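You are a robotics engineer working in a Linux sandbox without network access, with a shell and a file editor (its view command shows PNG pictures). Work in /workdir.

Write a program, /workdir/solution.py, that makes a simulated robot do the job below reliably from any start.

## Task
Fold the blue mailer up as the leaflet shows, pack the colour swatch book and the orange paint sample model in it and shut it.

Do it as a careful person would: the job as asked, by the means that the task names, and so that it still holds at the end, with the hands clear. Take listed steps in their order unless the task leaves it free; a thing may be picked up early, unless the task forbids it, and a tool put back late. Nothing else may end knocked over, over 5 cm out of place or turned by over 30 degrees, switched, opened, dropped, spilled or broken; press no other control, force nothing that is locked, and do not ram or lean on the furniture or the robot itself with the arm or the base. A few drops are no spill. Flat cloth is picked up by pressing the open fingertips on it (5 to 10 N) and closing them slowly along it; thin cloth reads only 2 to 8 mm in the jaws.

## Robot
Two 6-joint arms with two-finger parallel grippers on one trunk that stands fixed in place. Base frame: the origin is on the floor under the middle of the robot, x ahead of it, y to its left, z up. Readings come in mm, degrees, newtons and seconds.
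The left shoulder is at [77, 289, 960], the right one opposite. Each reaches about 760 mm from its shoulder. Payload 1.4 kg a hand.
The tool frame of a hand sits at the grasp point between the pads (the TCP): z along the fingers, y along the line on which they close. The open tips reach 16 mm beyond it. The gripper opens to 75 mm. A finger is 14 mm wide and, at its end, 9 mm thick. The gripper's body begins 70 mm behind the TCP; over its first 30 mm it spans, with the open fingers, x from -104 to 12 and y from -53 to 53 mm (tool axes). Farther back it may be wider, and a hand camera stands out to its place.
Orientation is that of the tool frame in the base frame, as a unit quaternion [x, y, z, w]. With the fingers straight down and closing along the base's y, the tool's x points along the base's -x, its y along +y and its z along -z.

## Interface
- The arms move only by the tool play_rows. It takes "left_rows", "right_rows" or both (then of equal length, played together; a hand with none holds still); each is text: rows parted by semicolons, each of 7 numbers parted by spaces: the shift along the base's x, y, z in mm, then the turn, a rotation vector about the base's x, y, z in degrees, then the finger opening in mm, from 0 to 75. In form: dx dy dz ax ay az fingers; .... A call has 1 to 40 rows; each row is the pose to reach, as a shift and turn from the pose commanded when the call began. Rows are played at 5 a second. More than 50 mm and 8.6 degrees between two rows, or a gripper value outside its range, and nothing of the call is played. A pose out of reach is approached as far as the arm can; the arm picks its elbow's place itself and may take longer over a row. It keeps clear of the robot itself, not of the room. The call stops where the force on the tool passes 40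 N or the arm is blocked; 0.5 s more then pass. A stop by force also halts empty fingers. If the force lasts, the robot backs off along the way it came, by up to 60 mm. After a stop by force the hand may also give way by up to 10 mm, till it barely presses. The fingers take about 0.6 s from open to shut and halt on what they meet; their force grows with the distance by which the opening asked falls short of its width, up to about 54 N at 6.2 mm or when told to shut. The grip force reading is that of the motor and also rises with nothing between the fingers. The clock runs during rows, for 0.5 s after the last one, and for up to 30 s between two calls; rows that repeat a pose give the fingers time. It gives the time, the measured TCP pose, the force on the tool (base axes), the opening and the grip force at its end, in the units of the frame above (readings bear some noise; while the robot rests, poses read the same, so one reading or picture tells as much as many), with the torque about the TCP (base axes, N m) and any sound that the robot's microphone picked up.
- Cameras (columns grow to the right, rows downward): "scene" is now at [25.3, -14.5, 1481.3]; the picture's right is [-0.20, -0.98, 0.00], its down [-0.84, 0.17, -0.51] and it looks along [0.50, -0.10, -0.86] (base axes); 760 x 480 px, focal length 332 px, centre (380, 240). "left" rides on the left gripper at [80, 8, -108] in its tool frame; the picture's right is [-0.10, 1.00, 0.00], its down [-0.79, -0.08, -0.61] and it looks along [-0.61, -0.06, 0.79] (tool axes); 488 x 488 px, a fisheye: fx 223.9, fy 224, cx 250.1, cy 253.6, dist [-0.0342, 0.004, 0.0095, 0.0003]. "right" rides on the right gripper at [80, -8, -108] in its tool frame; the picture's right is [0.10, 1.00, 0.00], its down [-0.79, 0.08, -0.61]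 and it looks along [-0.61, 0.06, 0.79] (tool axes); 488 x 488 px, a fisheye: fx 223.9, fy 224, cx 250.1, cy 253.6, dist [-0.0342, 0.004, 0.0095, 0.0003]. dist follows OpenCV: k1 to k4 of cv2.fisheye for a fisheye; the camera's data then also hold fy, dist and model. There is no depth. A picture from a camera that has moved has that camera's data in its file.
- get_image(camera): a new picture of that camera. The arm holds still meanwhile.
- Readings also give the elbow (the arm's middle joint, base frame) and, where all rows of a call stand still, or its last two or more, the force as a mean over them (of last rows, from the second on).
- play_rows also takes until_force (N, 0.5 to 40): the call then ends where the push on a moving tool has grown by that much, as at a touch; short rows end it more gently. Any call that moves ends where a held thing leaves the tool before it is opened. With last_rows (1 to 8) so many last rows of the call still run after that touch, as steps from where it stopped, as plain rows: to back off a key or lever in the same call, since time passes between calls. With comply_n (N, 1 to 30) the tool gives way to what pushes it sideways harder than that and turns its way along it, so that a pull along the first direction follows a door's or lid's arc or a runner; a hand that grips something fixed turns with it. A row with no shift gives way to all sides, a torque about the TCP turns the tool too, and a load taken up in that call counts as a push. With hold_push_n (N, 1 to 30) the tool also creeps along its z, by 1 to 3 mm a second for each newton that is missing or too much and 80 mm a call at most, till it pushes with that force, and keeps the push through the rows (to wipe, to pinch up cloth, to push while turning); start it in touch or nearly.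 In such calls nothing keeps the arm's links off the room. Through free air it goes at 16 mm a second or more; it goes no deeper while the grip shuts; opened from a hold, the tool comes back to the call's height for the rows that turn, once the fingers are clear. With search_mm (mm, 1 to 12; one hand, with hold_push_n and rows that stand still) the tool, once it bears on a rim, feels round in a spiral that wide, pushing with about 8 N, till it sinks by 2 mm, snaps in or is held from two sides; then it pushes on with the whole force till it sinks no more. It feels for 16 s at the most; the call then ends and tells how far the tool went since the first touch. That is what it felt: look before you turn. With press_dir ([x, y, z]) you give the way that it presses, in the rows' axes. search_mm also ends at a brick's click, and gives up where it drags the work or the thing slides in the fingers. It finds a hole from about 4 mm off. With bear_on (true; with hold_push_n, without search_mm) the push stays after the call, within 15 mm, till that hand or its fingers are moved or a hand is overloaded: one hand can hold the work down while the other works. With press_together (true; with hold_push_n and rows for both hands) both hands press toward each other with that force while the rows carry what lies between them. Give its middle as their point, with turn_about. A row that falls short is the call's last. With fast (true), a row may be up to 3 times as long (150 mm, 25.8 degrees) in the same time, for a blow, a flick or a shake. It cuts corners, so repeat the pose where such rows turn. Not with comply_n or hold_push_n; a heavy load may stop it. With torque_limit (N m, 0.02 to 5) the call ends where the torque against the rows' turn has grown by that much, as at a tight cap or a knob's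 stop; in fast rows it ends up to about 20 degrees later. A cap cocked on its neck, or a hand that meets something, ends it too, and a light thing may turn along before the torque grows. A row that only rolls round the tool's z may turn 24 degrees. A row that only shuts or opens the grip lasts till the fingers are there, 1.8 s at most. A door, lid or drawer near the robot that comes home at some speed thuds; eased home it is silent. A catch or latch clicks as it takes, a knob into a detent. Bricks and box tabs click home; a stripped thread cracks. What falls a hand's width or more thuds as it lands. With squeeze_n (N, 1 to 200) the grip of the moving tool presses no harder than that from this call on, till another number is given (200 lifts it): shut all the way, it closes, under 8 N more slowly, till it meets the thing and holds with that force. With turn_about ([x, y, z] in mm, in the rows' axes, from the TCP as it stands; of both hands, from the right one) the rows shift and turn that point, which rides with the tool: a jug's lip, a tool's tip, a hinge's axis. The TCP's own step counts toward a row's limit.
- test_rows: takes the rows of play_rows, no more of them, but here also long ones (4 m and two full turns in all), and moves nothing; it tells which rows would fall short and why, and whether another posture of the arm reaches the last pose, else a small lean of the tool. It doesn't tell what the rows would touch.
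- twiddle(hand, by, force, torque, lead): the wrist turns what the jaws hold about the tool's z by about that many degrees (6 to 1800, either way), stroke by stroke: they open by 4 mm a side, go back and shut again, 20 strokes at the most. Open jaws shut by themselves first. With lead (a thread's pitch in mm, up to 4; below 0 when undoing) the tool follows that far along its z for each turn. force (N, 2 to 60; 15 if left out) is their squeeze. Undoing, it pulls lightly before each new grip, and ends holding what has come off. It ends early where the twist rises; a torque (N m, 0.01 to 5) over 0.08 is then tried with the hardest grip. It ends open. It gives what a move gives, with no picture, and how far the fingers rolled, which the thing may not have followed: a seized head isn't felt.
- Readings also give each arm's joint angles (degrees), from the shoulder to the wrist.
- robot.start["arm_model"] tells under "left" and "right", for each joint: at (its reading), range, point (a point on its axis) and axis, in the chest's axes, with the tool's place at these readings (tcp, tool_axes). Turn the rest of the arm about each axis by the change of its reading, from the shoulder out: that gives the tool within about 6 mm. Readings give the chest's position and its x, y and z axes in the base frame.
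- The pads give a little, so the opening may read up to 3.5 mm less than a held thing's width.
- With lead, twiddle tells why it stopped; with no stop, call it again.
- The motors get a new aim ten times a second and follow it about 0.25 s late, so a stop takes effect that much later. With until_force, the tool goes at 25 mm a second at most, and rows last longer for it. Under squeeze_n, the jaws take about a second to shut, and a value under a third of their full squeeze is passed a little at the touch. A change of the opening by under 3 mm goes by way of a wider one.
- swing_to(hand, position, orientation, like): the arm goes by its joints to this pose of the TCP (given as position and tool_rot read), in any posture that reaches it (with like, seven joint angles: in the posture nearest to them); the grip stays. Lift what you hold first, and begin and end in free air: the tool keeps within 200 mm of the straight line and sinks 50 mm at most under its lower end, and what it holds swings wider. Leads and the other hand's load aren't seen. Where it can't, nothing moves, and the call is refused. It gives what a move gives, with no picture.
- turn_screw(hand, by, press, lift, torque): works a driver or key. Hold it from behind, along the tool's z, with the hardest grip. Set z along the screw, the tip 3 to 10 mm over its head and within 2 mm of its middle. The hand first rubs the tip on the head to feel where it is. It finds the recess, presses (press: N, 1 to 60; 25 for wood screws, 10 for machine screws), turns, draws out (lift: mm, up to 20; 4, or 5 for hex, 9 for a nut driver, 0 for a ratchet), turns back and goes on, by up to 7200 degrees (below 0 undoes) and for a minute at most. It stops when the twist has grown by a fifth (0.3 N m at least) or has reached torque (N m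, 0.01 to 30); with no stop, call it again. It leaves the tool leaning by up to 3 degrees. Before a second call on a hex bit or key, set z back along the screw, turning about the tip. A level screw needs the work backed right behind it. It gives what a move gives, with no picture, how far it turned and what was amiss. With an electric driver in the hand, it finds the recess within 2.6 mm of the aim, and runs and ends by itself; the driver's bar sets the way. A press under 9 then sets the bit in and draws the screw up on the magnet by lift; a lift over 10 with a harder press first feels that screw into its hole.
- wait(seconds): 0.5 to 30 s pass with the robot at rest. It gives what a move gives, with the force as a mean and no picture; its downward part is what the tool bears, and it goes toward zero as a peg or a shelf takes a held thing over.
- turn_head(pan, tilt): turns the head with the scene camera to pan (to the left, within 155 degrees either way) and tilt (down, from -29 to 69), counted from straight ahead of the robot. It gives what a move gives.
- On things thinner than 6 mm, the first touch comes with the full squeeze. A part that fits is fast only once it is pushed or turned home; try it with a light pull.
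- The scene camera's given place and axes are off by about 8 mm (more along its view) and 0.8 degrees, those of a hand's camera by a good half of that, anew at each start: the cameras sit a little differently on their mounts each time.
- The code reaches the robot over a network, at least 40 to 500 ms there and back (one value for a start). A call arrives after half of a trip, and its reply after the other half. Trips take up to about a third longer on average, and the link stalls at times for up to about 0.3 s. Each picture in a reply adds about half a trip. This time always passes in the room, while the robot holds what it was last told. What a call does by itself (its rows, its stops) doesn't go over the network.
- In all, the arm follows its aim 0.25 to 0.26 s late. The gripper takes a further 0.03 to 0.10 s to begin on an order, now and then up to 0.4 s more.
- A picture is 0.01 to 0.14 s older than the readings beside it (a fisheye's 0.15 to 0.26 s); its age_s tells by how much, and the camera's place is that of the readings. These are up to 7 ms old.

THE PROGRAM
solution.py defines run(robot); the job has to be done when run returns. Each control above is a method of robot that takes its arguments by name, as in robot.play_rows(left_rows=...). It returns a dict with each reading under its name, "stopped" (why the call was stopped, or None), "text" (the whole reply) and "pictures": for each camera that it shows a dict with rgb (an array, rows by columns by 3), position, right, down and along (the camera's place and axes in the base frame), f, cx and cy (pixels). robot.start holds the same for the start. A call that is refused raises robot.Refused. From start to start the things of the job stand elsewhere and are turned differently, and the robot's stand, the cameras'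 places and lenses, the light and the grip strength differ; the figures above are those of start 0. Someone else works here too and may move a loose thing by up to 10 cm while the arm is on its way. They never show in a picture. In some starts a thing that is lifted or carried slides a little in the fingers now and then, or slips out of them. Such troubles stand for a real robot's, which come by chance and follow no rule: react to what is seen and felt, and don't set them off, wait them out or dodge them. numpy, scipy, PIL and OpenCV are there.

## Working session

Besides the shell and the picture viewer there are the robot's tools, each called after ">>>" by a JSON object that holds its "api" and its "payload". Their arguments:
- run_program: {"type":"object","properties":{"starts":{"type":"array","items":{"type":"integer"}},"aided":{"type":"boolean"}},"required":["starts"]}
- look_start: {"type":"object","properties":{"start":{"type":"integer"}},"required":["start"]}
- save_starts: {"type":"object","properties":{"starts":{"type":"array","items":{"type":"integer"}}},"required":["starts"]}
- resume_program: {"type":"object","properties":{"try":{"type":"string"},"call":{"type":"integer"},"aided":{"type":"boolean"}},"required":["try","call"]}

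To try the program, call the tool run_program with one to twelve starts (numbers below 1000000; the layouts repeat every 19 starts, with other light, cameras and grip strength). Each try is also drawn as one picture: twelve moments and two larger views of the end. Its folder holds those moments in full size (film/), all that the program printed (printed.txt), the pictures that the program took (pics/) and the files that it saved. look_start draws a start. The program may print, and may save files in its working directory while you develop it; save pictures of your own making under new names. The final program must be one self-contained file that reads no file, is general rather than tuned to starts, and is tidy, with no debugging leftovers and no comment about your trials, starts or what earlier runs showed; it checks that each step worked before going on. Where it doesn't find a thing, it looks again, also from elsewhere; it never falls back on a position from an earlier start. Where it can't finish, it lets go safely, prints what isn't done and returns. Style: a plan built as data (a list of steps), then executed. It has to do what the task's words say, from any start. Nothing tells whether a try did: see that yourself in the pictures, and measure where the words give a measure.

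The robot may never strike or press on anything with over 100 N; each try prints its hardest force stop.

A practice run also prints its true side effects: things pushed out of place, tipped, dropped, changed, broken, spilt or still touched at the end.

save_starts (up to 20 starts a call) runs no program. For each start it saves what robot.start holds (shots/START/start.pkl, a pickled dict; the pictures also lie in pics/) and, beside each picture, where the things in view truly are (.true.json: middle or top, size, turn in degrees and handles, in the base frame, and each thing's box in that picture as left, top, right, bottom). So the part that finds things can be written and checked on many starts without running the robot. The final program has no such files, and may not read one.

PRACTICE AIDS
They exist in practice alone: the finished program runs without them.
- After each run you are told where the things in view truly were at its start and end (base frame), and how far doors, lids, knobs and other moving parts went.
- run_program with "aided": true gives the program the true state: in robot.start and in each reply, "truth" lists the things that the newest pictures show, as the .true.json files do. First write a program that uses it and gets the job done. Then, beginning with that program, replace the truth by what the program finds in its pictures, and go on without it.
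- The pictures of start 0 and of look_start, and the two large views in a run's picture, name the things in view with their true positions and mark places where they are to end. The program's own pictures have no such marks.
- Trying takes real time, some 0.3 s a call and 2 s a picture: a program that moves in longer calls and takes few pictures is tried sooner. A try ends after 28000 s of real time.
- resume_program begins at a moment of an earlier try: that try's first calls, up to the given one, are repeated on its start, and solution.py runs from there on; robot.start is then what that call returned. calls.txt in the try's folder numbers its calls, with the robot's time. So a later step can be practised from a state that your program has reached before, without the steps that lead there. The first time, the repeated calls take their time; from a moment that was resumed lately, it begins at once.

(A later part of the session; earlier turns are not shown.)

```bash
cd /workdir; cat geo.py ways.py
```

```text
import itertools
from contextlib import suppress
from typing import NamedTuple

import cv2
import numpy as np
from scipy.ndimage import map_coordinates
from scipy.optimize import least_squares
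from scipy.sparse import coo_matrix
from scipy.sparse.csgraph import dijkstra
from scipy.spatial.transform import Rotation

# ---------------------------------------------------------------- geometry (mm, degrees, newtons)

X, Y, Z = np.eye(3)
RAD = np.pi / 180


def vec(*values):
    return np.array(values, float)


def cos(degrees):
    return np.cos(degrees * RAD)


def sin(degrees):
    return np.sin(degrees * RAD)


def unit(v):
    return v / (np.linalg.norm(v, axis=-1, keepdims=True) + 1e-12)


def wrap(degrees):
    return (degrees + 180) % 360 - 180


def spin(rotation_vector):
    """The matrix of a rotation vector given in degrees."""
    return Rotation.from_rotvec(np.asarray(rotation_vector) * RAD).as_matrix()


def rotvec(matrix):
    return Rotation.from_matrix(matrix).as_rotvec() / RAD


def frame(axes, origin):
    matrix = np.eye(4)
    matrix[:3, :3], matrix[:3, 3] = axes, origin
    return matrix


def into(matrix, points):
    """Points of a frame, in the coordinates of its parent."""
    return np.asarray(points, float) @ matrix[:3, :3].T + matrix[:3, 3]


def out_of(matrix, points):
    return (points - matrix[:3, 3]) @ matrix[:3, :3]


def steps(start, end, *sizes):
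    """Even steps from start (left out) to end."""
    return np.linspace(start, end, int(np.max(abs(end - start) / vec(*sizes))) + 2)[1:]


def inside(points, polygon):
    a, b = polygon, np.roll(polygon, -1, 0)
    x, y = points[:, :1], points[:, 1:2]
    cut = a[:, 0] + (y - a[:, 1]) * (b[:, 0] - a[:, 0]) / (b[:, 1] - a[:, 1] + 1e-12)
    return (((a[:, 1] > y) != (b[:, 1] > y)) & (x < cut)).sum(1) % 2 == 1


def polygon_distance(points, polygon):
    """Distance of points in space from a polygon that lies in the plane z = 0."""
    edge, offset = np.roll(polygon, -1, 0) - polygon, points[:, None, :2] - polygon
    share = np.clip((offset * edge).sum(-1) / (edge * edge).sum(-1), 0, 1)
    beside = np.linalg.norm(offset - share[..., None] * edge, axis=-1).min(1)
    return np.hypot(np.where(inside(points, polygon), 0, beside), points[:, 2])


# ---------------------------------------------------------------- the arms
# A hand's pose is the point between its fingertips and its tool axes.

LEFT, RIGHT = HANDS = 'left', 'right'
SIGN = {LEFT: 1, RIGHT: -1}
OTHER = {LEFT: RIGHT, RIGHT: LEFT}
TIP = 16
DOWN = np.diag([-1., 1, -1])
WRIST = vec(-44, 0, -182.3)
UPPER_ARM, FOREARM, WRIST_LINK, ELBOW_BEND = 264, 252.24, 74, 13.77
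JOINT_RANGE = vec([-148, 173], [-88, 118], [2, 175], [-88, 88], [2, 178], [-118, 118])
JOINT_STIFFNESS = vec(80, 80, 80, 10, 10, 10) * 1000 * RAD ** 2  # N mm per square degree
STAND_FRONT, STAND_TOP = 155, 880


def arm_root(hand):
    return vec(60, 300 * SIGN[hand], 960)


def arm_links(hand, q):
    """Shoulder, elbow, forearm's end and wrist of an arm with the joint angles q."""
    heading = -SIGN[hand] * q[..., 0]
    out = np.stack([cos(heading), sin(heading), 0 * heading], -1)
    points = [arm_root(hand) + 20 * out]
    for length, pitch in ((UPPER_ARM, q[..., 1]), (FOREARM, q[..., 1] + q[..., 2] - ELBOW_BEND),
                          (WRIST_LINK, q[..., 1:4].sum(-1))):
        points.append(points[-1] + length * (sin(pitch)[..., None] * out + cos(pitch)[..., None] * Z))
    return points


def hand_pose(hand, q):
    s = SIGN[hand]
    axes = Rotation.from_euler('ZYX', [-s * q[0], q[1:4].sum() - 180, s * (q[4] - 90)], degrees=True).as_matrix()
    axes = axes @ spin(Z * s * q[5]) @ DOWN
    return arm_links(hand, q)[-1] - axes @ WRIST, axes


def solve_joints(hand, tip, axes):
    """Joint angles for poses, and the room (about in degrees) that they leave to the arm's limits."""
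    s, wrist = SIGN[hand], tip + axes @ WRIST
    reach = wrist - arm_root(hand)
    heading = np.arctan2(reach[..., 1], reach[..., 0])
    c, n, m = np.cos(heading)[..., None], np.sin(heading)[..., None], axes @ DOWN
    ahead, across = c * m[..., 0, :] + n * m[..., 1, :], c * m[..., 1, :] - n * m[..., 0, :]
    pitch = np.arctan2(ahead[..., 2], m[..., 2, 2]) + np.pi
    r = np.hypot(reach[..., 0], reach[..., 1]) - 20 - WRIST_LINK * np.sin(pitch)
    z = reach[..., 2] - WRIST_LINK * np.cos(pitch)
    stretch = (r * r + z * z - UPPER_ARM ** 2 - FOREARM ** 2) / (2 * UPPER_ARM * FOREARM)
    bend = np.arccos(np.clip(stretch, -1, 1))
    shoulder = np.arctan2(r, z) - np.arctan2(FOREARM * np.sin(bend), UPPER_ARM + FOREARM * np.cos(bend))
    elbow = bend + ELBOW_BEND * RAD
    q = np.stack([-s * heading, shoulder, elbow, pitch - shoulder - elbow,
                  np.pi / 2 - s * np.arcsin(np.clip(across[..., 2], -1, 1)),
                  s * np.arctan2(across[..., 0], across[..., 1])], -1) / RAD
    room = np.minimum(q - JOINT_RANGE[:, 0], JOINT_RANGE[:, 1] - q).min(-1)
    room = np.minimum(room, .7 * (q[..., 2] - 32) - 200 * np.maximum(stretch - 1, 0))
    for point, radius in ((wrist, 58), (arm_links(hand, q)[2], 58),
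                          (tip + axes @ vec(80, 0, -136), 40), (tip + axes @ vec(-90, 0, -101), 55)):
        gap = np.hypot(np.maximum(point[..., 0] - STAND_FRONT, 0), np.maximum(point[..., 2] - STAND_TOP, 0))
        room = np.minimum(room, (gap - radius) / 2.5)
    return q, room


def jacobian(hand, q, offset):
    """Shift of a point of the tool, and its turn, for a degree of each joint."""
    tip, axes = hand_pose(hand, q)
    moved = [hand_pose(hand, q + step) for step in .01 * np.eye(6)]
    return 100 * np.array([np.r_[t + a @ offset - tip - axes @ offset, rotvec(a @ axes.T)] for t, a in moved]).T


def lattice(spans, pitch):
    return vec(*itertools.product(*[np.linspace(a, b, int(np.ceil(abs(b - a) / pitch)) + 1) for a, b in spans]))


def finger_points(gap, pitch=4):
    """Points of both fingers, in the tool's axes from between the tips."""
    slices = []
    for side, back in itertools.product((1, -1), np.arange(0, 86, pitch)):
        thickness = np.interp(back, [0, 27, 58, 86], [2.5, 7.3, 20, 16])
        width = np.interp(back, [0, 56, 86], [6.6, 45, 60])
        slices.append(lattice([(-width, 6.9), (side * gap / 2, side * (gap / 2 + thickness)), (-back, -back)], pitch))
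    return np.concatenate(slices)


def hand_points(gap):
    """A coarse hull of the fingers, the gripper's body, the wrist and the camera."""
    parts = [[(-104, 12), (-53, 53), (-86, -116)], [(-80, -8), (-36, 36), (-140, -220)],
             [(30, 104), (-22, 22), (-116, -150)]]
    return np.concatenate([finger_points(gap, 14)] + [lattice(part, 28) for part in parts])


def tool_axes(along, closing):
    along = unit(along)
    closing = unit(closing - along * (along @ closing))
    return np.c_[np.cross(closing, along), closing, along]


def leaning(toward, tilt, closing=None):
    """Fingers down, the hand leaning toward an azimuth; closing is the azimuth of its y axis when upright."""
    closing = toward if closing is None else closing
    return spin(tilt * vec(-sin(toward), cos(toward), 0)) @ spin(Z * (closing - 90)) @ DOWN


class Way(NamedTuple):
    """A pose of a hand, as a rule in the mailer's frame."""
    at: np.ndarray
    axes: np.ndarray
    gap: float = 0    # the opening of the fingers
    press: float = 0  # the force with which it bears down
    pad: int = 0      # 0: `at` lies between the fingertips; +1 or -1: at the tip on that side of the tool's y

    def but(self, shift=(0, 0, 0), back=0, **changes):
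        return self._replace(at=self.at + shift - back * self.axes[:, 2], **changes)

    @property
    def tip(self):
        return self.at - self.axes[:, 1] * self.pad * self.gap / 2

    def on(self, side):
        """The pose, worked out for the mailer's left side, for either side."""
        flip = vec(SIGN[side], 1, 1)
        return self._replace(at=self.at * flip, axes=self.axes * flip[:, None] * vec(1, SIGN[side], 1),
                             pad=self.pad * SIGN[side])


# ---------------------------------------------------------------- the mailer
# Its frame lies in the middle of the base: x to the right, y toward the lid, z up from the card's middle plane.

CARD = 2.5


class Panel(NamedTuple):
    parent: str
    crease: np.ndarray   # a point of the crease, in the flat blank
    outward: np.ndarray  # the direction from the crease into the panel
    outline: np.ndarray


def mailer_panels():
    def both(*half):
        return np.r_[vec(*half), vec(*half)[::-1] * (-1, 1)]

    panels = {
        'base': Panel('', 0 * X, 0 * X, both((88.3, -51.5), (88.3, 51.5))),
        'front': Panel('base', -51.5 * Y, -Y, both((.1, -102), (7, -105), (10, -112.3), (85, -112.3), (85, -51.5))),
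        'back': Panel('base', 51.5 * Y, Y, both((85, 51.5), (85, 112.4))),
        'lid': Panel('back', 112.4 * Y, Y, both((77, 112.4), (77, 212))),
        'flap': Panel('lid', 212 * Y, Y, both((72, 212), (72, 252), (67, 264), (55, 269)))}
    ear = vec((85, 54), (127, 54), (131, 58), (131, 96), (105, 109), (85, 112))
    for side in HANDS:
        for name, parent, crease, outline in (
                ('front ear', 'front', 85, ear * (1, -1)),
                ('back ear', 'back', 85, ear),
                ('outer', 'base', 88.3, vec((88.3, -52), (149.4, -52), (149.4, 52), (88.3, 52))),
                ('top', side + ' outer', 149.4, vec((149.4, -49), (156.3, -48.5), (156.3, 48.5), (149.4, 49))),
                ('inner', side + ' top', 156.3, vec((156.3, -48.5), (213.5, -45.5), (213.5, -11), (216.5, -9),
                                                    (216.5, 9), (213.5, 11), (213.5, 45.5), (156.3, 48.5))),
                ('wing', 'lid', 77, vec((77, 113.5), (85, 114.5), (97, 120), (113, 135), (128, 160), (128, 189),
                                        (77, 208)))):
            s = -SIGN[side]
            panels[f'{side} {name}'] = Panel(parent, s * crease * X, s * X, outline * (s, 1))
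    return panels


PANELS = mailer_panels()
CREASES = list(PANELS)[1:]


def panel_frames(angles):
    """For each panel, the frame that takes the flat blank to where that panel stands."""
    frames = {'base': np.eye(4)}
    for name in CREASES:
        panel = PANELS[name]
        axes = spin(np.cross(panel.outward, Z) * angles.get(name, 0))
        frames[name] = frames[panel.parent] @ frame(axes, panel.crease - axes @ panel.crease)
    return frames


def card_distance(points, frames):
    return min(polygon_distance(out_of(matrix, points), PANELS[name].outline).min() for name, matrix in frames.items())


def touching(frames, name, point, axes):
    """The pose in which shut fingers just touch the outer face of a panel, their tip at a point of the blank."""
    matrix = frames[name]
    tip = into(matrix, vec(*point, 0))
    fingers = out_of(matrix, SHUT_FINGERS @ axes.T + tip)
    depth = fingers[inside(fingers, PANELS[name].outline), 2].max(initial=2)
    return Way(tip - matrix[:3, 2] * (depth + CARD / 2), axes)


SHUT_FINGERS = finger_points(0)


class Hinge:
    """Poses of a hand that points at a crease, with its fingers closing across the card."""

    def __init__(self, name, along, slant=0, flip=1, angles=None):
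        panel = PANELS[name]
        parent = panel_frames(angles or {})[panel.parent] if panel.parent != 'base' else np.eye(4)
        line = np.abs(np.cross(panel.outward, Z))
        self.name, self.along, self.slant, self.flip, self.angles = name, along, slant, flip, angles or {}
        self.origin = into(parent, panel.crease + along * line)
        self.out, self.up, self.line = (parent[:3, :3] @ v for v in (panel.outward, Z, line))
        self.width = np.sort((panel.outline - panel.crease[:2]) @ panel.outward[:2])[-4 if 'inner' in name else -1]
        self.corner = 6.7 * abs(sin(slant))  # how far the corner of a slanted fingertip leads its middle

    def __eq__(self, other):
        return all(getattr(self, key) == getattr(other, key) for key in ('name', 'along', 'slant', 'flip'))

    def at(self, angles):
        """The same hold, with the creases at other angles."""
        return Hinge(self.name, self.along, self.slant, self.flip, angles)

    def depth(self, radius):
        """How far fingers that pinch at this radius have to draw back to be free of the panel."""
        if self.name == 'lid':  # the fingers come in over the flap's corner or over a wing
            return ((72 if abs(self.slant) < 50 else 120) + 10 - abs(self.along)) / sin(abs(self.slant))
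        return (self.width - radius) / cos(self.slant)

    def way(self, out, up, angle, gap, press=0, pad=0):
        """pad +1 places the finger on the side of the panel's inner face, -1 the other one."""
        radial, normal = cos(angle) * self.out + sin(angle) * self.up, cos(angle) * self.up - sin(angle) * self.out
        axes = tool_axes(-cos(self.slant) * radial - sin(self.slant) * self.line, self.flip * normal)
        return Way(self.origin + out * self.out + up * self.up, axes, gap, press, self.flip * pad)

    def grip(self, angle, radius, gap=0, press=0):
        return self.way(radius * cos(angle), radius * sin(angle), angle, gap, press)
from act import *

# ---------------------------------------------------------------- hand poses of the folds
# Poses at one side of the mailer are worked out for its left side; Way.on mirrors them.

SCOOP = 47  # a finger at this angle slides in under a raised edge
HOLD, LID_HOLD = 13, 11  # the forces with which the holding hand keeps the mailer on the table
# Creases spring back to about 0.6 of the angle that they were held at, so they are bent well beyond square.
FRONT_FOLD, BACK_RAISE, BACK_FOLD, EAR_FOLD, WING_FOLD = 150, 104, 152, 146, 155
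UPRIGHT = 94
WALL_LOW = 70  # walls that lean out this far lift their ears clear of the rising side
GRIP = {'front': 25, 'lid': 87}  # how far from the crease the fingertips hold
WALL_GRIP, LID_GRIP = GRIP.values()


def straddle(hinge, inside, lean, gap, press=0):
    """One fingertip on the card inside a crease, the other one beyond the panel's edge."""
    return hinge.way(-inside, CARD / 2 + hinge.corner, 90 + lean, gap, press, pad=1)


def handle_ways(hinge):
    return [straddle(hinge, 9, -2, 75), straddle(hinge, 9, -2, 75).but(55 * Z), straddle(hinge, 5, 38, 56),
            hinge.way(hinge.width + 12, 4, SCOOP, 40, pad=-1), hinge.way(hinge.width + 14, 30, SCOOP, 40, pad=-1),
            hinge.grip(SCOOP, hinge.width - 20)]


def hinges(name, hand, along, slants, angles=None):
    """Ways to hold a panel toward the hand's own side, leaning to that side."""
    return [Hinge(name, -along * SIGN[hand], -slant * SIGN[hand], flip, angles) for slant in slants for flip in (1, -1)]


def lid_hinges(hand, back, flat=True):
    """Ways to pinch the lid over the flap's corner, clear of the wing."""
    return [Hinge('lid', -along * SIGN[hand], -slant * SIGN[hand], -SIGN[hand], {'back': back})
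            for along, slant in ((36, 32), (36, 42), (54, 64), (54, 75))[:4 if flat else 2]]


def presser(hinge, press=0):
    """Shut fingers that reach over the front wall and keep the base down."""
    return hinge.way(-38, CARD / 2 + hinge.corner, 70, 0, press).but(-.5 * hinge.origin[0] * X)


def under_flap(toward, angle):
    """A finger that raises the back wall, the lid and the flap as one, by the flap's edge."""
    point = (-48, np.interp(angle, [0, 90], [232, 214]))
    way = touching(panel_frames({'back': angle}), 'flap', point, leaning(toward, 50))
    return way.but(max(9 - way.at[2], 0) * Z)


def behind_ear(end, wall, angle):
    axes = leaning(np.interp(angle, [30, 130], [190, 210] if end == 'front' else [182, 208]), 48)
    name = f'left {end} ear'
    way = touching(panel_frames({end: wall, name: angle}), name, (-123, -73.5 if end == 'front' else 69), axes)
    return way.but(max(7 - way.at[2], 0) * Z)


def at_side(x, z, tilt, gap=0, forward=1, pad=0):
    return Way(vec(x, -10, z), spin(24 * forward * X) @ leaning(180, tilt), gap, 0, pad)


def under_side(angle):
    """A finger that raises the side's three panels as one."""
    return at_side(-88.3 - 100 * cos(angle) - 4 * sin(angle), 100 * sin(angle) - 4 * cos(angle),
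                   np.interp(angle, [30, 90], [48, 20]), forward=np.interp(angle, [30, 80], [0, 1]))


def rolling(angle):
    """One finger rolls the inner wall over, while the other one stays outside the outer wall."""
    x, z = -85 + 42 * sin(angle) - 2 * cos(angle), 61 + 42 * cos(angle) + 2 * sin(angle)
    outer = np.interp(angle, [125, 160], [-99, -91])
    return at_side(x, z, np.interp(angle, [0, 90], [20, 0]), 0 if angle < 40 else x - outer, pad=-1)


def side_ways(side):
    ways = [behind_ear(end, wall, angle) for end, wall in (('front', 80), ('back', 78)) for angle in (-15, 60, EAR_FOLD)]
    ways += [behind_ear('back', 74, -15).but(vec(-35, 0, 25))]
    ways += [at_side(-235, 10, 48, forward=0), under_side(60), under_side(90)]
    return [way.on(side) for way in ways]


def roll_ways(side):
    ways = [under_side(25).but(-30 * X), under_side(60), under_side(90), *map(rolling, (45, 90, 178)), at_side(-85, 90, 0)]
    return [way.on(side) for way in ways]


def behind_wing(angles, angle):
    axes = leaning(np.interp(angle, [20, 155], [182, 240]), 52)
    return touching(panel_frames({**angles, 'left wing': angle}), 'left wing', (-118, 172), axes)


def on_lid(back, lid, radius=45, across=35):
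    return touching(panel_frames({'back': back, 'lid': lid}), 'lid', (-across, 112.4 + radius), leaning(185, 40))


def on_flap(back, lid, flap, radius=40, across=3):
    frames = panel_frames({'back': back, 'lid': lid, 'flap': flap})
    return touching(frames, 'flap', (-across, 212 + radius), leaning(240, 45))


def backstop(option, press=0):
    """Shut fingers that stand on the table, with the flat of one of them behind the top of the back wall."""
    slant, flip = option
    axes = leaning(180, slant, 90 * flip)
    middle = axes @ vec(-19, 0, -58 / cos(slant))
    return Way(vec(-middle[0], 75, 6.7 * sin(slant) - CARD / 2), axes, 0, press)


def item_grip(option, at, yaw, gap=0):
    """Fingers across a thing that lies along the azimuth yaw."""
    slant, flip = option
    return Way(at + 6.7 * abs(sin(slant)) * Z, leaning(yaw, slant, yaw + 90 * flip), gap)


def place_frame(place, height=TABLE + CARD / 2):
    return frame(spin(Z * place[2]), vec(*place[:2], height))


def reach_room(hand, places, ways):
    """For each place of the mailer, the least room that the poses leave to the arm's limits."""
    turns = Rotation.from_euler('z', places[:, 2:], degrees=True).as_matrix()[:, None]
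    tips = (turns @ vec(*[way.tip for way in ways])[..., None])[..., 0]
    tips += np.c_[places[:, :2], np.full(len(places), TABLE)][:, None]
    return solve_joints(hand, tips, turns @ vec(*[way.axes for way in ways]))[1].min(1)


class Need(NamedTuple):
    """Poses that a hand has to reach, in one of several ways."""
    hand: str
    ways: object
    options: list = (None,)

    def rooms(self, places):
        return np.array([reach_room(self.hand, places, self.ways(option)) for option in self.options])

    def best(self, place):
        return self.options[self.rooms(place[None]).argmax()]


class Grip(NamedTuple):
    """A pinch by which a hand can carry the mailer."""
    hand: str
    hinge: Hinge
    angle: float
    radius: float

    @property
    def way(self):
        return self.hinge.grip(self.angle, self.radius)

    @property
    def entry(self):
        return self.way.but(back=self.hinge.depth(self.radius) + 26)


def plan_move(here, grips, held, hold, needs, crowding, renew):
    """The cheapest way to a place at which the needs are met, by carrying the mailer and changing grip.

    held is the number of the present grip and hold the need of the grip to end with; either may be None.
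    With renew, the present grip will not do for that.
    Gives the way as pairs of a grip's number (or None) and a place, and the room left at its end.
    """
    spans = [here[k] + 15 * np.arange(min(-((here[k] - low) // 15), 0), max((high - here[k]) // 15, 0) + 1)
             for k, (low, high) in enumerate(((290, 545), (-75, 380)))] + [here[2] + np.arange(0, 360, 10)]
    places = np.stack(np.meshgrid(*spans, indexing='ij'), -1)
    cells, places = np.arange(places[..., 0].size).reshape(places.shape[:3]), places.reshape(-1, 3)
    start, crowded, count = abs(places - here).sum(1).argmin(), crowding(places), len(places)
    usable = np.flatnonzero(crowded < crowded[start] + 45)
    links = [(cells[:-1], cells[1:], .3), (cells[:, :-1], cells[:, 1:], .3), (cells, np.roll(cells, 1, 2), .5)]

    def spread(rooms, chosen):
        full = np.full(count, -99.)
        full[chosen] = rooms
        return full

    work, chosen = np.full(count, 99.), usable
    for need in needs:
        work = np.minimum(work, spread(need.rooms(places[chosen]).max(0), chosen))
        chosen = np.flatnonzero(work >= min(work.max(), 10) - 30)
    rooms, edges = np.full((len(grips) + 1, count), -99.), []
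    rooms[-1] = -99 if hold else work
    for number, grip in enumerate(grips):
        carrying = spread(reach_room(grip.hand, places[usable], [grip.way]), usable)
        carrying[start] = max(carrying[start], 1.1) if number == held else carrying[start]
        strain, able = .15 * np.maximum(10 - carrying, 0) + .04 * crowded, np.flatnonzero(carrying > 1)
        for a, b, cost in links:
            a, b = (ends[(carrying[a] > 1) & (carrying[b] > 1)] for ends in (a, b))
            edges.append((a + number * count, b + number * count, cost + (strain[a] + strain[b]) / 2))
        entering = np.minimum(reach_room(grip.hand, places[able], [grip.entry]), carrying[able])
        doors = able[entering > -1]
        edges.append((doors + number * count, doors + len(grips) * count, 5 + np.maximum(8 - entering[entering > -1], 0)))
        if hold and hold.hand == grip.hand and (not renew if number == held else grip.hinge in hold.options):
            holding = reach_room(grip.hand, places[chosen], hold.ways(grip.hinge))
            rooms[number] = np.minimum(work, spread(holding, chosen))
    a, b, cost = map(np.concatenate, zip(*edges))
    effort, before = dijkstra(coo_matrix((cost, (a, b)), (rooms.size, rooms.size)), directed=False,
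                              indices=start + count * (len(grips) if held is None else held), return_predecessors=True)
    route = [(effort + (np.maximum(15 - rooms, 0) + 3 * np.maximum(6 - rooms, 0) + .4 * crowded).ravel()).argmin()]
    while before[route[0]] >= 0:
        route.insert(0, before[route[0]])
    return [(node // count if node // count < len(grips) else None, places[node % count]) for node in route], rooms.flat[route[-1]]


def front_need(hand):
    return Need(hand, lambda hinge: handle_ways(hinge) + [hinge.grip(90, 40)], hinges('front', hand, 55, (-30, -15, 0, 15, 30)))


def wall_need(hand, *angles, rise=0):
    """To hold the front wall at these angles, and to lift the mailer at the first one."""
    return Need(hand, lambda hinge: [hinge.grip(angle, WALL_GRIP) for angle in angles] +
                [hinge.grip(angles[0], WALL_GRIP).but(rise * Z)], hinges('front', hand, 55, (20, 32)))


def by_lid(hinge, back, lid, press=0):
    """The pinch on the lid, with the back wall and the lid at these angles."""
    return hinge.at({'back': back}).grip(lid, LID_GRIP, 0, press)


def lid_need(hand, *angles, flat=True):
    """To hold the lid with the back wall and the lid at these pairs of angles."""
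    return Need(hand, lambda hinge: [by_lid(hinge, *pair) for pair in angles], lid_hinges(hand, 88, flat))


def back_needs(hand):
    def pusher(toward):
        ways = [under_flap(toward, angle) for angle in (0, 45, 90, BACK_RAISE)]
        return [way.on(OTHER[hand]) for way in (*ways, ways[0].but(-50 * X + 30 * Z))]

    return [wall_need(hand, 45, WALL_LOW, rise=100),
            Need(hand, lambda hinge: [presser(hinge), presser(hinge).but(70 * Z)], hinges('front', hand, 55, (0,))),
            Need(OTHER[hand], pusher, (160, 175, 190)),
            Need(OTHER[hand], lambda hinge: [Grip('', hinge, 0, LID_GRIP).entry], lid_hinges(OTHER[hand], 50))]


VARIANT = {}
def side_needs(side):
    return [wall_need(OTHER[side], WALL_LOW, 89, rise=65), Need(side, lambda _: side_ways(side))]


def roll_needs(side):
    return [lid_need(OTHER[side], (76, 0), (UPRIGHT, 0)), Need(side, lambda _: roll_ways(side))]


def wing_needs(side, angles, tilt=0):
    return [lid_need(OTHER[side], (88, 0), (88, tilt), flat=False),
            Need(side, lambda _: [behind_wing(angles, angle).but(out * X).on(side)
                                  for angle, out in ((-20, -45), (-20, 0), (60, 0), (WING_FOLD, 0))])]


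def tuck_needs(hand):
    """The hand tucks the flap in, while the other one holds the lid down or stands behind the mailer."""
    other = OTHER[hand]
    return [Need(other, lambda option: [backstop(option).but(back=back).on(other) for back in (0, 90)],
                 list(itertools.product((10, 20, 30), (1, -1)))),
            Need(other, lambda _: [on_lid(88, lid).on(other) for lid in (25, 88)]),
            Need(hand, lambda _: [way.on(hand) for way in (on_flap(88, 88, 0), on_flap(88, 82, 75), on_flap(88, 52, 40),
                                                           on_flap(88, 60, 112), on_lid(88, 60, 80, 0), on_lid(88, 90, 80, 0))])]
```

```bash
cd /workdir; cat act.py dev.py dry.py; cat lg tr.py mont.py
```

```text
from eye import *

# ---------------------------------------------------------------- moving the robot

TABLE = 740
ROW_SHIFT, ROW_TURN = 44, 8.2


class Trouble(Exception):
    """A step went otherwise than it should."""


class Aim(NamedTuple):
    """A commanded pose in the base frame."""
    tip: np.ndarray
    axes: np.ndarray
    gap: float

    @property
    def tcp(self):
        return self.tip - TIP * self.axes[:, 2]


def between(start, ends, shift, turn):
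    """Rows that lead through the aims in steps of at most so many millimetres and degrees."""
    rows = []
    for end in ends:
        swing = rotvec(end.axes @ start.axes.T)
        count = int(max(np.linalg.norm(end.tip - start.tip) / shift, np.linalg.norm(swing) / turn)) + 1
        rows += [Aim(start.tip + share * (end.tip - start.tip), spin(share * swing) @ start.axes,
                     start.gap + share * (end.gap - start.gap)) for share in np.arange(1, count + 1) / count]
        start = end
    return rows


class Rig:
    """The robot, moved by poses in the mailer's frame."""

    def __init__(self, robot):
        self.robot, self.reading, self.belief = robot, robot.start, Belief(TABLE)
        self.aims = {hand: self.read(hand) for hand in HANDS}
        self.lag = {hand: np.zeros(6) for hand in HANDS}
        self.holder = self.held_way = self.held_error = None  # the hand that the mailer goes with, and its pose on it
        self.mount_fits, self.heard = {hand: [] for hand in HANDS}, ''
        for hand in HANDS:
            view, aim = View(hand, robot.start['pictures'][hand]), self.aims[hand]
            self.belief.nominal[hand] = self.belief.mount[hand] = np.linalg.inv(frame(aim.axes, aim.tip)) @ view.given

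    def call(self, control, **arguments):
        try:
            reply = getattr(self.robot, control)(**arguments)
        except self.robot.Refused as refusal:
            raise Trouble(f'{control} was refused: {refusal}') from refusal
        self.heard += str(reply.get('heard', ''))
        if 'left_position' in reply:
            self.reading = reply
        return reply

    def wait(self, seconds):
        self.call('wait', seconds=seconds)

    def read(self, hand):
        axes = Rotation.from_quat(self.reading[hand + '_tool_rot']).as_matrix()
        return Aim(self.reading[hand + '_position'] + TIP * axes[:, 2], axes, min(max(self.opening(hand), 0), 75))

    def opening(self, hand):
        return self.reading[hand + '_opening']

    def joints(self, hand, aim=None):
        return solve_joints(hand, *(aim or self.read(hand))[:2])[0]

    def true_frame(self, hand):
        tip, axes = hand_pose(hand, self.joints(hand) + self.belief.offsets(hand))
        return frame(axes, tip)

    def where(self, hand):
        """The pose that a hand has, in the mailer's frame."""
        local = np.linalg.inv(self.belief.pose) @ self.true_frame(hand)
        return Way(local[:3, 3], local[:3, :3], self.aims[hand].gap)

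    def view(self, camera):
        view = View(camera, self.call('get_image', camera=camera)['pictures'][camera])
        if camera in HANDS and len(self.mount_fits[camera]) < 4 and self.opening(camera) > 35:
            change, share = find_mount(view, self.belief.nominal[camera], self.opening(camera))
            if share > .85:
                self.mount_fits[camera].append(change)
                self.belief.mount[camera] = nudged(self.belief.nominal[camera], np.mean(self.mount_fits[camera], 0))
        return view

    def command(self, hand, way, pose=None):
        """The joint angles to command for a pose, given that the joints read wrong and give under a load."""
        pose = self.belief.pose if pose is None else pose
        q, room = solve_joints(hand, into(pose, way.tip), pose[:3, :3] @ way.axes)
        if room < -4:
            raise Trouble(f'a pose is out of the {hand} arm\'s reach')
        if way.press:
            q = q - way.press * jacobian(hand, q, Y * way.pad * way.gap / 2)[2] / JOINT_STIFFNESS
        return q - self.belief.offsets(hand)

    def aim(self, hand, way, pose=None):
        return Aim(*hand_pose(hand, self.command(hand, way, pose)), way.gap)

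    def play(self, hand, aims, shift=36, turn=ROW_TURN, **options):
        rows = between(self.aims[hand], aims, shift, turn)
        while rows:
            start, batch = self.aims[hand], rows[:40]
            text = ';'.join(' '.join(f'{v:.2f}' for v in (*(row.tcp - start.tcp), *rotvec(row.axes @ start.axes.T),
                                                          np.clip(row.gap, 0, 75))) for row in batch)
            reply = self.call('play_rows', **{hand + '_rows': text}, **options)
            cut = reply['stopped'] or next((f'{key}: {reply[key]}' for key in reply if 'out of reach' in key), None)
            self.aims[hand], rows = batch[-1], rows[40:]
            if cut:
                done = min(int(cut.split('row ')[1].split()[0]), len(batch)) - 1
                self.aims[hand] = self.read(hand)._replace(gap=batch[done].gap)
                if 'left the tool' not in cut:
                    raise Trouble(cut)
                rows = between(self.aims[hand], batch[done:] + rows, ROW_SHIFT, ROW_TURN)

    def go(self, hand, *ways, steady=False, **pace):
        """Goes through poses. With steady, it keeps making up for what the joints gave way when last eased."""
        self.lag[hand] = self.lag[hand] * steady
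        self.play(hand, [Aim(*hand_pose(hand, self.command(hand, way) + self.lag[hand]), way.gap) for way in ways], **pace)

    def ease(self, hand, *ways, keep=.85):
        """Goes pose by pose, each time making up for what the soft joints gave way at the last one."""
        for way in ways:
            self.track()
            lag = keep * (self.joints(hand, self.aims[hand]) - self.joints(hand))
            self.lag[hand] = lag * min(1, 9 / max(abs(lag).max(), 1e-6))
            self.go(hand, way, steady=True, shift=14, turn=6)

    def relax(self, hand):
        """Takes the strain out of an arm where it stands."""
        self.play(hand, [self.read(hand)._replace(gap=self.aims[hand].gap)] * 2)

    def held_place(self):
        """Where the mailer is, going by the holding hand alone."""
        held = self.true_frame(self.holder)
        turn = held[:3, :3] @ self.held_way.axes.T
        yaw = np.arctan2(turn[1, 0] - turn[0, 1], turn[0, 0] + turn[1, 1]) / RAD
        return vec(*(held[:3, 3] - spin(Z * yaw) @ self.held_way.tip)[:2], yaw)

    def track(self):
        """Lets the believed mailer go along with the hand that holds it."""
        if self.holder:
            place = self.held_place()
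            self.belief.mean[Belief.PLACE] = place + spin(Z * place[2]) @ self.held_error

    def anchor(self):
        if self.holder:
            place = self.held_place()
            error = self.belief.place - place
            self.held_error = spin(-Z * place[2]) @ vec(*error[:2], wrap(error[2]))

    def clearance(self, hand, path, gap, frames):
        """The least room between a hand on a path of joint angles and the card, the table and the other hand."""
        hull, other = hand_points(gap), self.true_frame(OTHER[hand])
        poses = [hand_pose(hand, q + self.belief.offsets(hand)) for q in path]
        points = np.concatenate([hull @ axes.T + tip for tip, axes in poses])
        others = into(other, vec((0, 0, 0), (-30, 0, -60), (-44, 0, -120), (-44, 0, -180), (70, 0, -130)))
        return min(card_distance(points, frames), points[:, 2].min() - TABLE - 25,
                   np.linalg.norm(points[:, None] - others, axis=2).min() - 70)

    def travel(self, hand, way, pose=None):
        """Goes through free air by the joints, rising on the way as far as it takes to clear the mailer."""
        start, end, frames = self.joints(hand, self.aims[hand]), self.command(hand, way, pose), self.belief.frames()
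        gap, count, routes = max(way.gap, self.aims[hand].gap), int(abs(end - start).max() / 9) + 2, []
        enough = min(20, self.clearance(hand, [start, end], gap, frames) - 4)
        for rise, inward in itertools.product((0, 50, 110, 180, 250), (0, 60, 140)):
            def raised(q, share):
                tip, axes = hand_pose(hand, q)
                return solve_joints(hand, tip + share * (rise * Z + inward * unit((arm_root(hand) - tip) * (1, 1, 0))), axes)

            shares = np.linspace(0, 1, int(np.hypot(rise, inward) / 35) + 2)[1:-1]
            path, room = zip(*[raised(start, share) for share in shares],
                             *[raised(start + share * (end - start), 1) for share in np.linspace(0, 1, count + 1)],
                             *[raised(end, share) for share in shares[::-1]])
            if min(room) > min(2, room[0] - 1 if rise + inward == 0 else 2) - 4:
                routes.append((self.clearance(hand, path, gap, frames), path))
                if routes[-1][0] > enough:
                    break
        if not routes:
            raise Trouble(f'the {hand} arm has no way there')
        path = [*max(routes, key=lambda route: route[0])[1], end]
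        gaps = np.linspace(self.aims[hand].gap, way.gap, len(path))
        self.play(hand, [Aim(*hand_pose(hand, q), g) for q, g in zip(path, gaps)], shift=ROW_SHIFT)

    def park(self, hand):
        tip = vec(270, 400 * SIGN[hand], 930)
        if np.linalg.norm(self.aims[hand].tip - tip) > 45:
            self.travel(hand, Way(tip, spin(Z * 25 * SIGN[hand]) @ DOWN, self.aims[hand].gap), np.eye(4))

    def touch_down(self, hand, way):
        """Sets both fingertips on the card, and learns from that how high they truly are."""
        way = way._replace(at=way.tip, pad=0)
        self.ease(hand, way.but(5 * Z))
        self.go(hand, way, *[way.but(press=8)] * 3, steady=True, shift=6)
        q, rows, misses = self.joints(hand) + self.belief.offsets(hand), np.zeros((2, len(self.belief.mean))), []
        tip, axes = hand_pose(hand, q)
        for row, pad in zip(rows, (1, -1)):
            offset = Y * pad * way.gap / 2
            row[Belief.JOINTS[hand]] = row[Belief.POSTURE[hand]] = jacobian(hand, q, offset)[2]
            row[Belief.HEIGHT] = -1
            misses.append(into(self.belief.pose, way.tip + way.axes @ offset)[2] - (tip + axes @ offset)[2])
        self.belief.observe(rows, np.clip(misses, -5, 5), .6)
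        return misses
"""development hooks: truth, logging, dry runs"""
import glob, copy, os, re, sys, pickle, contextlib, traceback, json
from job import *
np.set_printoptions(precision=1, suppress=True, linewidth=200)
TRUE = {'front': 'front wall', 'back': 'back wall', 'lid': 'lid', 'flap': 'tuck flap'}
SHORT = {'front': 'F', 'back': 'B', 'lid': 'lid', 'flap': 'fl'}
for s in HANDS:
    for a, b, c in (('front ear', 'front ear', 'fe'), ('back ear', 'back ear', 'be'), ('outer', 'outer wall', 'o'), ('top', 'wall top', 't'), ('inner', 'inner wall', 'i'), ('wing', 'lid wing', 'w')):
        TRUE[f'{s} {a}'] = f'{s} {b}'; SHORT[f'{s} {a}'] = s[0] + c
LAY={0:((473,72,-33),(483,-290),(714,-79),238),1:((414,288,150),(344,-154),(650,-18),212),2:((333,200,-67),(428,-204),(657,-66),209),3:((411,312,-73),(467,-37),(689,52),234),4:((452,178,-66),(565,-257),(734,-140),292),5:((428,197,-106),(488,-260),(702,-92),234),6:((481,114,-77),(439,-228),(740,8),330),7:((377,293,-120),(530,-124),(724,-44),228),8:((421,258,-178),(321,-143),(689,-2),202),9:((462,254,-53),(515,-42),(730,40),234),10:((439,159,-115),(492,-192),(702,-120),244),11:((512,85,43),(438,-191),(756,-76),273),12:((490,245,-73),(508,-141),(766,65),340),13:((310,294,-123),(444,-134),(666,17),190),14:((427,276,-70),(468,-93),(724,100),292),15:((366,271,-47),(305,0),(586,8),177),16:((379,108,-80),(571,-200),(695,-162),292),17:((429,126,138),(391,-288),(650,-120),190),18:((461,132,-63),(504,-222),(740,-56),324)}
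def ints(v): return ' '.join('%.0f' % x for x in v)
class Hooks:
    oracle = True
    def __init__(s, robot):
        s.dry = getattr(robot, 'dry', False) is True; s.truth = {}; s.log = []; s.n = 0; s.looks = []
        s.heed(robot.start); s.marks = {}; s.resumed = None
        if not s.dry and robot.start['t'] > 5:
            best = []
            for f in sorted(glob.glob(f'/workdir/runs/*_start{start_number()}/marks2.pkl')):
                best += [(abs(m['reading']['t'] - robot.start['t']) + sum(abs(np.array(m['reading'][h + '_position']) - robot.start[h + '_position']).sum() for h in HANDS), f, m) for m in pickle.load(open(f, 'rb')).values()]
            e, f, m = min(best, key=lambda b: b[0]); print('resumed', f, m['step'], m['n'], 'off', round(e, 1))
            s.__dict__.update({k: v for k, v in m.items() if k != 'truth'}); s.robot, s.reading, s.resumed = robot, robot.start, m['step']
            s.truth = {**m['truth'], **s.truth}; return
        super().__init__(robot)
        if s.oracle and s.truth: s.tell()
    def command(s, hand, way, pose=None): return super().command(hand, way._replace(press=0) if s.dry else way, pose)
    def heed(s, r):
        for t in r.get('truth') or []: s.truth[t['name'].replace('blue mailer ', '')] = t
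    def call(s, control, **k):
        r = super().call(control, **k); s.n += 1; s.heed(r)
        s.log.append((control, k, {a: b for a, b in r.items() if a != 'pictures'}))
        for l in r.get('text', '').split('\n'):
            if re.search('click|sound|heard|thud|crack|microph', l): print(s.n, 'SOUND', l[:100])
        if r.get('stopped') and 'left the tool' not in r['stopped']: print(s.n, 'STOP', r['stopped'][:75])
        return r
    def true_state(s):
        m = s.truth['blue mailer']; return vec(*m['centre'][:2], m['yaw']), {k: s.truth[v]['now'] for k, v in TRUE.items() if v in s.truth}
    def tell(s):
        p, a = s.true_state(); b = s.belief; b.assume(Belief.PLACE, p, vec(.4, .4, .35)); b.assume(Belief.HEIGHT, 741.25, .1)
        for k, v in a.items(): b.assume(Belief.CREASE[k], v, .6)
    def look(s, camera):
        s.track()
        if s.dry: s.n += 1; s.robot.r['t'] += 2; return 1
        v = s.view(camera); b = s.belief
        s.looks.append(dict(n=s.n, cam=camera, pic=s.last_pic, mean=b.mean.copy(), cov=b.cov.copy(), mount=dict(b.mount), nominal=b.nominal, truth=dict(s.truth), reading={k: x for k, x in s.reading.items() if k not in ('pictures', 'truth', 'text')}))
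        s.tell(); old = s.where(camera).at if camera in HANDS else 0; sh = b.fit(v)
        if sh < .6 or camera in HANDS and abs(s.where(camera).at - old).max() > 7: print(s.n, 'look', camera, '%.2f' % sh, (s.where(camera).at - old) if camera in HANDS else '')
        s.anchor(); return sh
    def view(s, camera):
        get = s.robot.get_image
        class R:
            def __getattr__(_, n): return getattr(real, n)
            def get_image(_, **k): r = get(**k); s.last_pic = r['pictures'][camera]; return r
        real = s.robot; s.robot = R()
        try: return super().view(camera)
        finally: s.robot = real
    def crowding(s, P):
        _, tr, lf, ed = LAY[start_number() % 19]; T = panel_frames(s.belief.angles)
        pts = lambda names: np.concatenate([into(T[n], np.c_[PANELS[n].outline, 0 * PANELS[n].outline[:, 0]]) for n in names])
        Rm = Rotation.from_euler('z', P[:, 2:], degrees=True).as_matrix()[:, None, :2, :2]; W = lambda p: (Rm @ p[None, :, :2, None])[..., 0] + P[:, None, :2]
        a = pts(PANELS); low = W(a[a[:, 2] < 30]); b = W(pts(['base'])); a = W(a); up = lambda v: np.maximum(v, 0)
        return up(a[..., 0].max(1) - lf[0] + 10) + up(165 - a[..., 0].min(1)) + up(ed + 5 - b[..., 0].min(1)) + up(100 - abs(low - tr).max(2).min(1))
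    def find_item(s, name, hand=None):
        if hand and not s.dry: s.look(hand)
        t = s.truth[{'book': 'colour swatch book', 'model': 'orange paint sample model'}[name]]; return vec(*t['centre']), t['yaw']
    said = {}
    def note(s, tag, hand=None):
        if s.dry: return print(' ', tag) if tag.startswith('station') and os.environ.get('V') else None
        if tag.startswith('station'): return
        out = f'{s.n} {tag}'
        if hand:
            f = s.belief.pose[:3, :3].T @ s.reading.get(hand + '_mean force', s.reading[hand + '_force'])
            out += f' {hand[0]}[{ints(s.where(hand).at)}] F[{ints(f)}] op{s.opening(hand):.0f}'
        if 'blue mailer' in s.truth:
            p, a = s.true_state(); d = s.belief.pose[:2, :2].T @ (p[:2] - s.belief.place[:2]); m = s.truth['blue mailer']
            out += f' err[{ints(d)} y{wrap(p[2] - s.belief.place[2]):.0f}]' + (f' z{m["centre"][2] - 741:.0f} t{m["tilt"]}' if m['tilt'] or m['centre'][2] > 743 else '')
            ch = {k: v for k, v in a.items() if abs(v - s.said.get(k, 0)) > 2.5 or tag.isupper() and abs(v) > 2.5}; s.said = {**s.said, **ch}
            out += ' | ' + ' '.join(f'{SHORT[k]}={v:.0f}' for k, v in ch.items())
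            if tag in ('END', 'SET', '== book', '== model'):
                for n in ('colour swatch book', 'orange paint sample model'):
                    t = s.truth[n]; out += f' {n[:3]}[{ints(out_of(place_frame(p), vec(*t["centre"])))} y{wrap(t["yaw"] - p[2]):.0f} t{t.get("tilt")}]'
        print(out)
    def mark(s, step):
        if s.dry: return
        s.wait(.5); m = copy.deepcopy({k: v for k, v in s.__dict__.items() if k not in ('robot', 'log', 'looks', 'marks', 'last_pic', 'resumed', 'reading')})
        s.marks[s.n] = dict(m, step=step, reading={k: v for k, v in s.reading.items() if k not in ('pictures', 'truth', 'text')})
    def save(s):
        pickle.dump(s.marks, open('marks2.pkl', 'wb')); print('marks', ' '.join(f'{m["step"]}:{n}' for n, m in s.marks.items()).replace('left ', 'l').replace('right ', 'r'))
        pickle.dump(s.log, open('log.pkl', 'wb')); pickle.dump(s.looks, open('looks.pkl', 'wb'))
def start_number(): return int(os.environ.get('ST') or re.findall(r'start(\d+)', os.getcwd())[-1])
def main(robot, cls, fs):
    j = type('Dev', (Hooks, cls), {})(robot); f = fs[start_number()] if isinstance(fs, dict) else fs
    if j.dry: return f(j)
    with open('log.txt', 'w', buffering=1) as o, contextlib.redirect_stdout(o):
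        try: f(j)
        except BaseException as e:
            print('FAILED', repr(e)[:200], [f'{t.name}:{t.lineno}' for t in traceback.extract_tb(e.__traceback__)[1:]])
            try: j.note('END'); j.view('scene')
            except BaseException: pass
        finally:
            print('t', j.reading['t']); j.save()
            if not os.environ.get('SEE'): robot.turn_head(pan=150, tilt=-25)
"""offline kinematic dry run: python3 dry.py START..."""
import sys,os,pickle,json,traceback
from geo import *
import solution
class Fake:
    dry=True
    class Refused(Exception): pass
    def __init__(s,st):
        S=pickle.load(open(f'shots/{st%19}/start.pkl','rb')); T={}
        for c in ['scene','left','right']:
            for t in json.load(open(f'shots/{st%19}/pics/000_{c}.true.json'))['things']: T[t['name']]=t
        s.start=dict(S,truth=list(T.values())); s.r=dict(S); s.n=0; s.bad={}
    def set(s,h,p,R,g):
        q,m=solve_joints(h,p+16*R[:,2],R); w=[t.name+':%d'%t.lineno for t in traceback.extract_stack() if t.filename.endswith(('job.py','ways.py','solution.py'))][-1]
        if m<3 and m<s.bad.get(w,[9])[0]: s.bad[w]=(round(float(m)),h,np.round(q))
        s.r[h+'_position']=list(p); s.r[h+'_tool_rot']=Rotation.from_matrix(R).as_quat(); s.r[h+'_opening']=max(g,2)
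    def play_rows(s,**k):
        s.n+=1
        for h in HANDS:
            if h+'_rows' in k:
                h0=h
                p,R=np.array(s.r[h+'_position']),Rotation.from_quat(s.r[h+'_tool_rot']).as_matrix(); rows=[np.array(r.split(),float) for r in k[h+'_rows'].split(';')]; last=np.zeros(7)
                for v in rows:
                    assert np.linalg.norm(v[:3]-last[:3])<=50 and np.linalg.norm(rotvec(spin(v[3:6])@spin(last[3:6]).T))<=8.6,(v,last); last=v
                    s.set(h,p+v[:3],spin(v[3:6])@R,v[6])
        if k.get('squeeze_n',200)<16: s.r[h0+'_opening']=69
        s.r['t']+=len(rows)*.2+.8; return dict(s.r)
    def wait(s,seconds): s.r['t']+=seconds; return dict(s.r)
    def __getattr__(s,n): return lambda **k:dict(s.r)
for st in sys.argv[1:]:
    os.environ['ST']=st; f=Fake(int(st))
    try: solution.run(f)
    except Exception as e: print('FAILED',repr(e),[f'{t.name}:{t.lineno}' for t in traceback.extract_tb(e.__traceback__)[2:]])
    for k,v in list(f.bad.items())[:8]: print('  ',k,*v)
    print(st,'dry',f.n,'calls',round(f.r['t']),'s')
#!/bin/bash
# lg N [from] : logs of the last N runs
for r in $(ls -d /workdir/runs/* | tail -${1:-1}); do echo $r; cut -c1-190 $r/log.txt | sed 's/want \[[^]]*\]//; s/  */ /g' | tail -n +${2:-1}; done; date +%H:%M
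"""tr.py RUN a b names: truth angles per look"""
import pickle,sys
from dev import TRUE,SHORT
L=pickle.load(open(f'runs/{sys.argv[1]}/log.pkl','rb')); inv={v:k for k,v in SHORT.items()}
for i in range(int(sys.argv[2])-1,min(int(sys.argv[3]),len(L))):
    c,k,r=L[i]; T={t['name'].replace('blue mailer ',''):t for t in r.get('truth') or []}
    print(i+1,c[:4],(list(k) or ' ')[0][0],' '.join(f"{n}={T[TRUE[inv[n]]]['now']:.0f}" for n in sys.argv[4:] if TRUE[inv[n]] in T),end=' | ')
import sys,glob,cv2,numpy as np,os
# usage: mont.py run cols scale pattern...
run=sorted(glob.glob('/workdir/runs/*'))[-1] if sys.argv[1]=='-' else glob.glob('/workdir/runs/'+sys.argv[1]+'*')[0]
cols=int(sys.argv[2]); sc=float(sys.argv[3]); fs=[]
crop=os.environ.get('CROP')
for p in sys.argv[4:]: fs+=sorted(glob.glob(run+'/'+(p if '/' in p else 'pics/'+p)+'.png'))
ims=[]
for f in fs:
    im=cv2.imread(f); im=(255*np.clip(im/np.percentile(im,97),0,1)**.75).astype(np.uint8)
    if crop and im.shape[1]!=488: a=list(map(int,crop.split(','))); im=im[a[1]:a[3],a[0]:a[2]]; im=cv2.resize(im,None,fx=488/im.shape[0],fy=488/im.shape[0],interpolation=cv2.INTER_CUBIC)
    im=cv2.resize(im,None,fx=sc,fy=sc,interpolation=cv2.INTER_CUBIC if sc>1 else cv2.INTER_AREA); cv2.putText(im,os.path.basename(f)[:-4],(4,16),0,.55,(0,255,255),2); ims.append(im)
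H=max(i.shape[0] for i in ims);W=max(i.shape[1] for i in ims); rows=-(-len(ims)//cols)
o=np.zeros((rows*H,cols*W,3),np.uint8)
for k,i in enumerate(ims): o[k//cols*H:k//cols*H+i.shape[0],k%cols*W:k%cols*W+i.shape[1]]=i
cv2.imwrite('/workdir/v/m.png',o); print(run,len(fs),o.shape)
```

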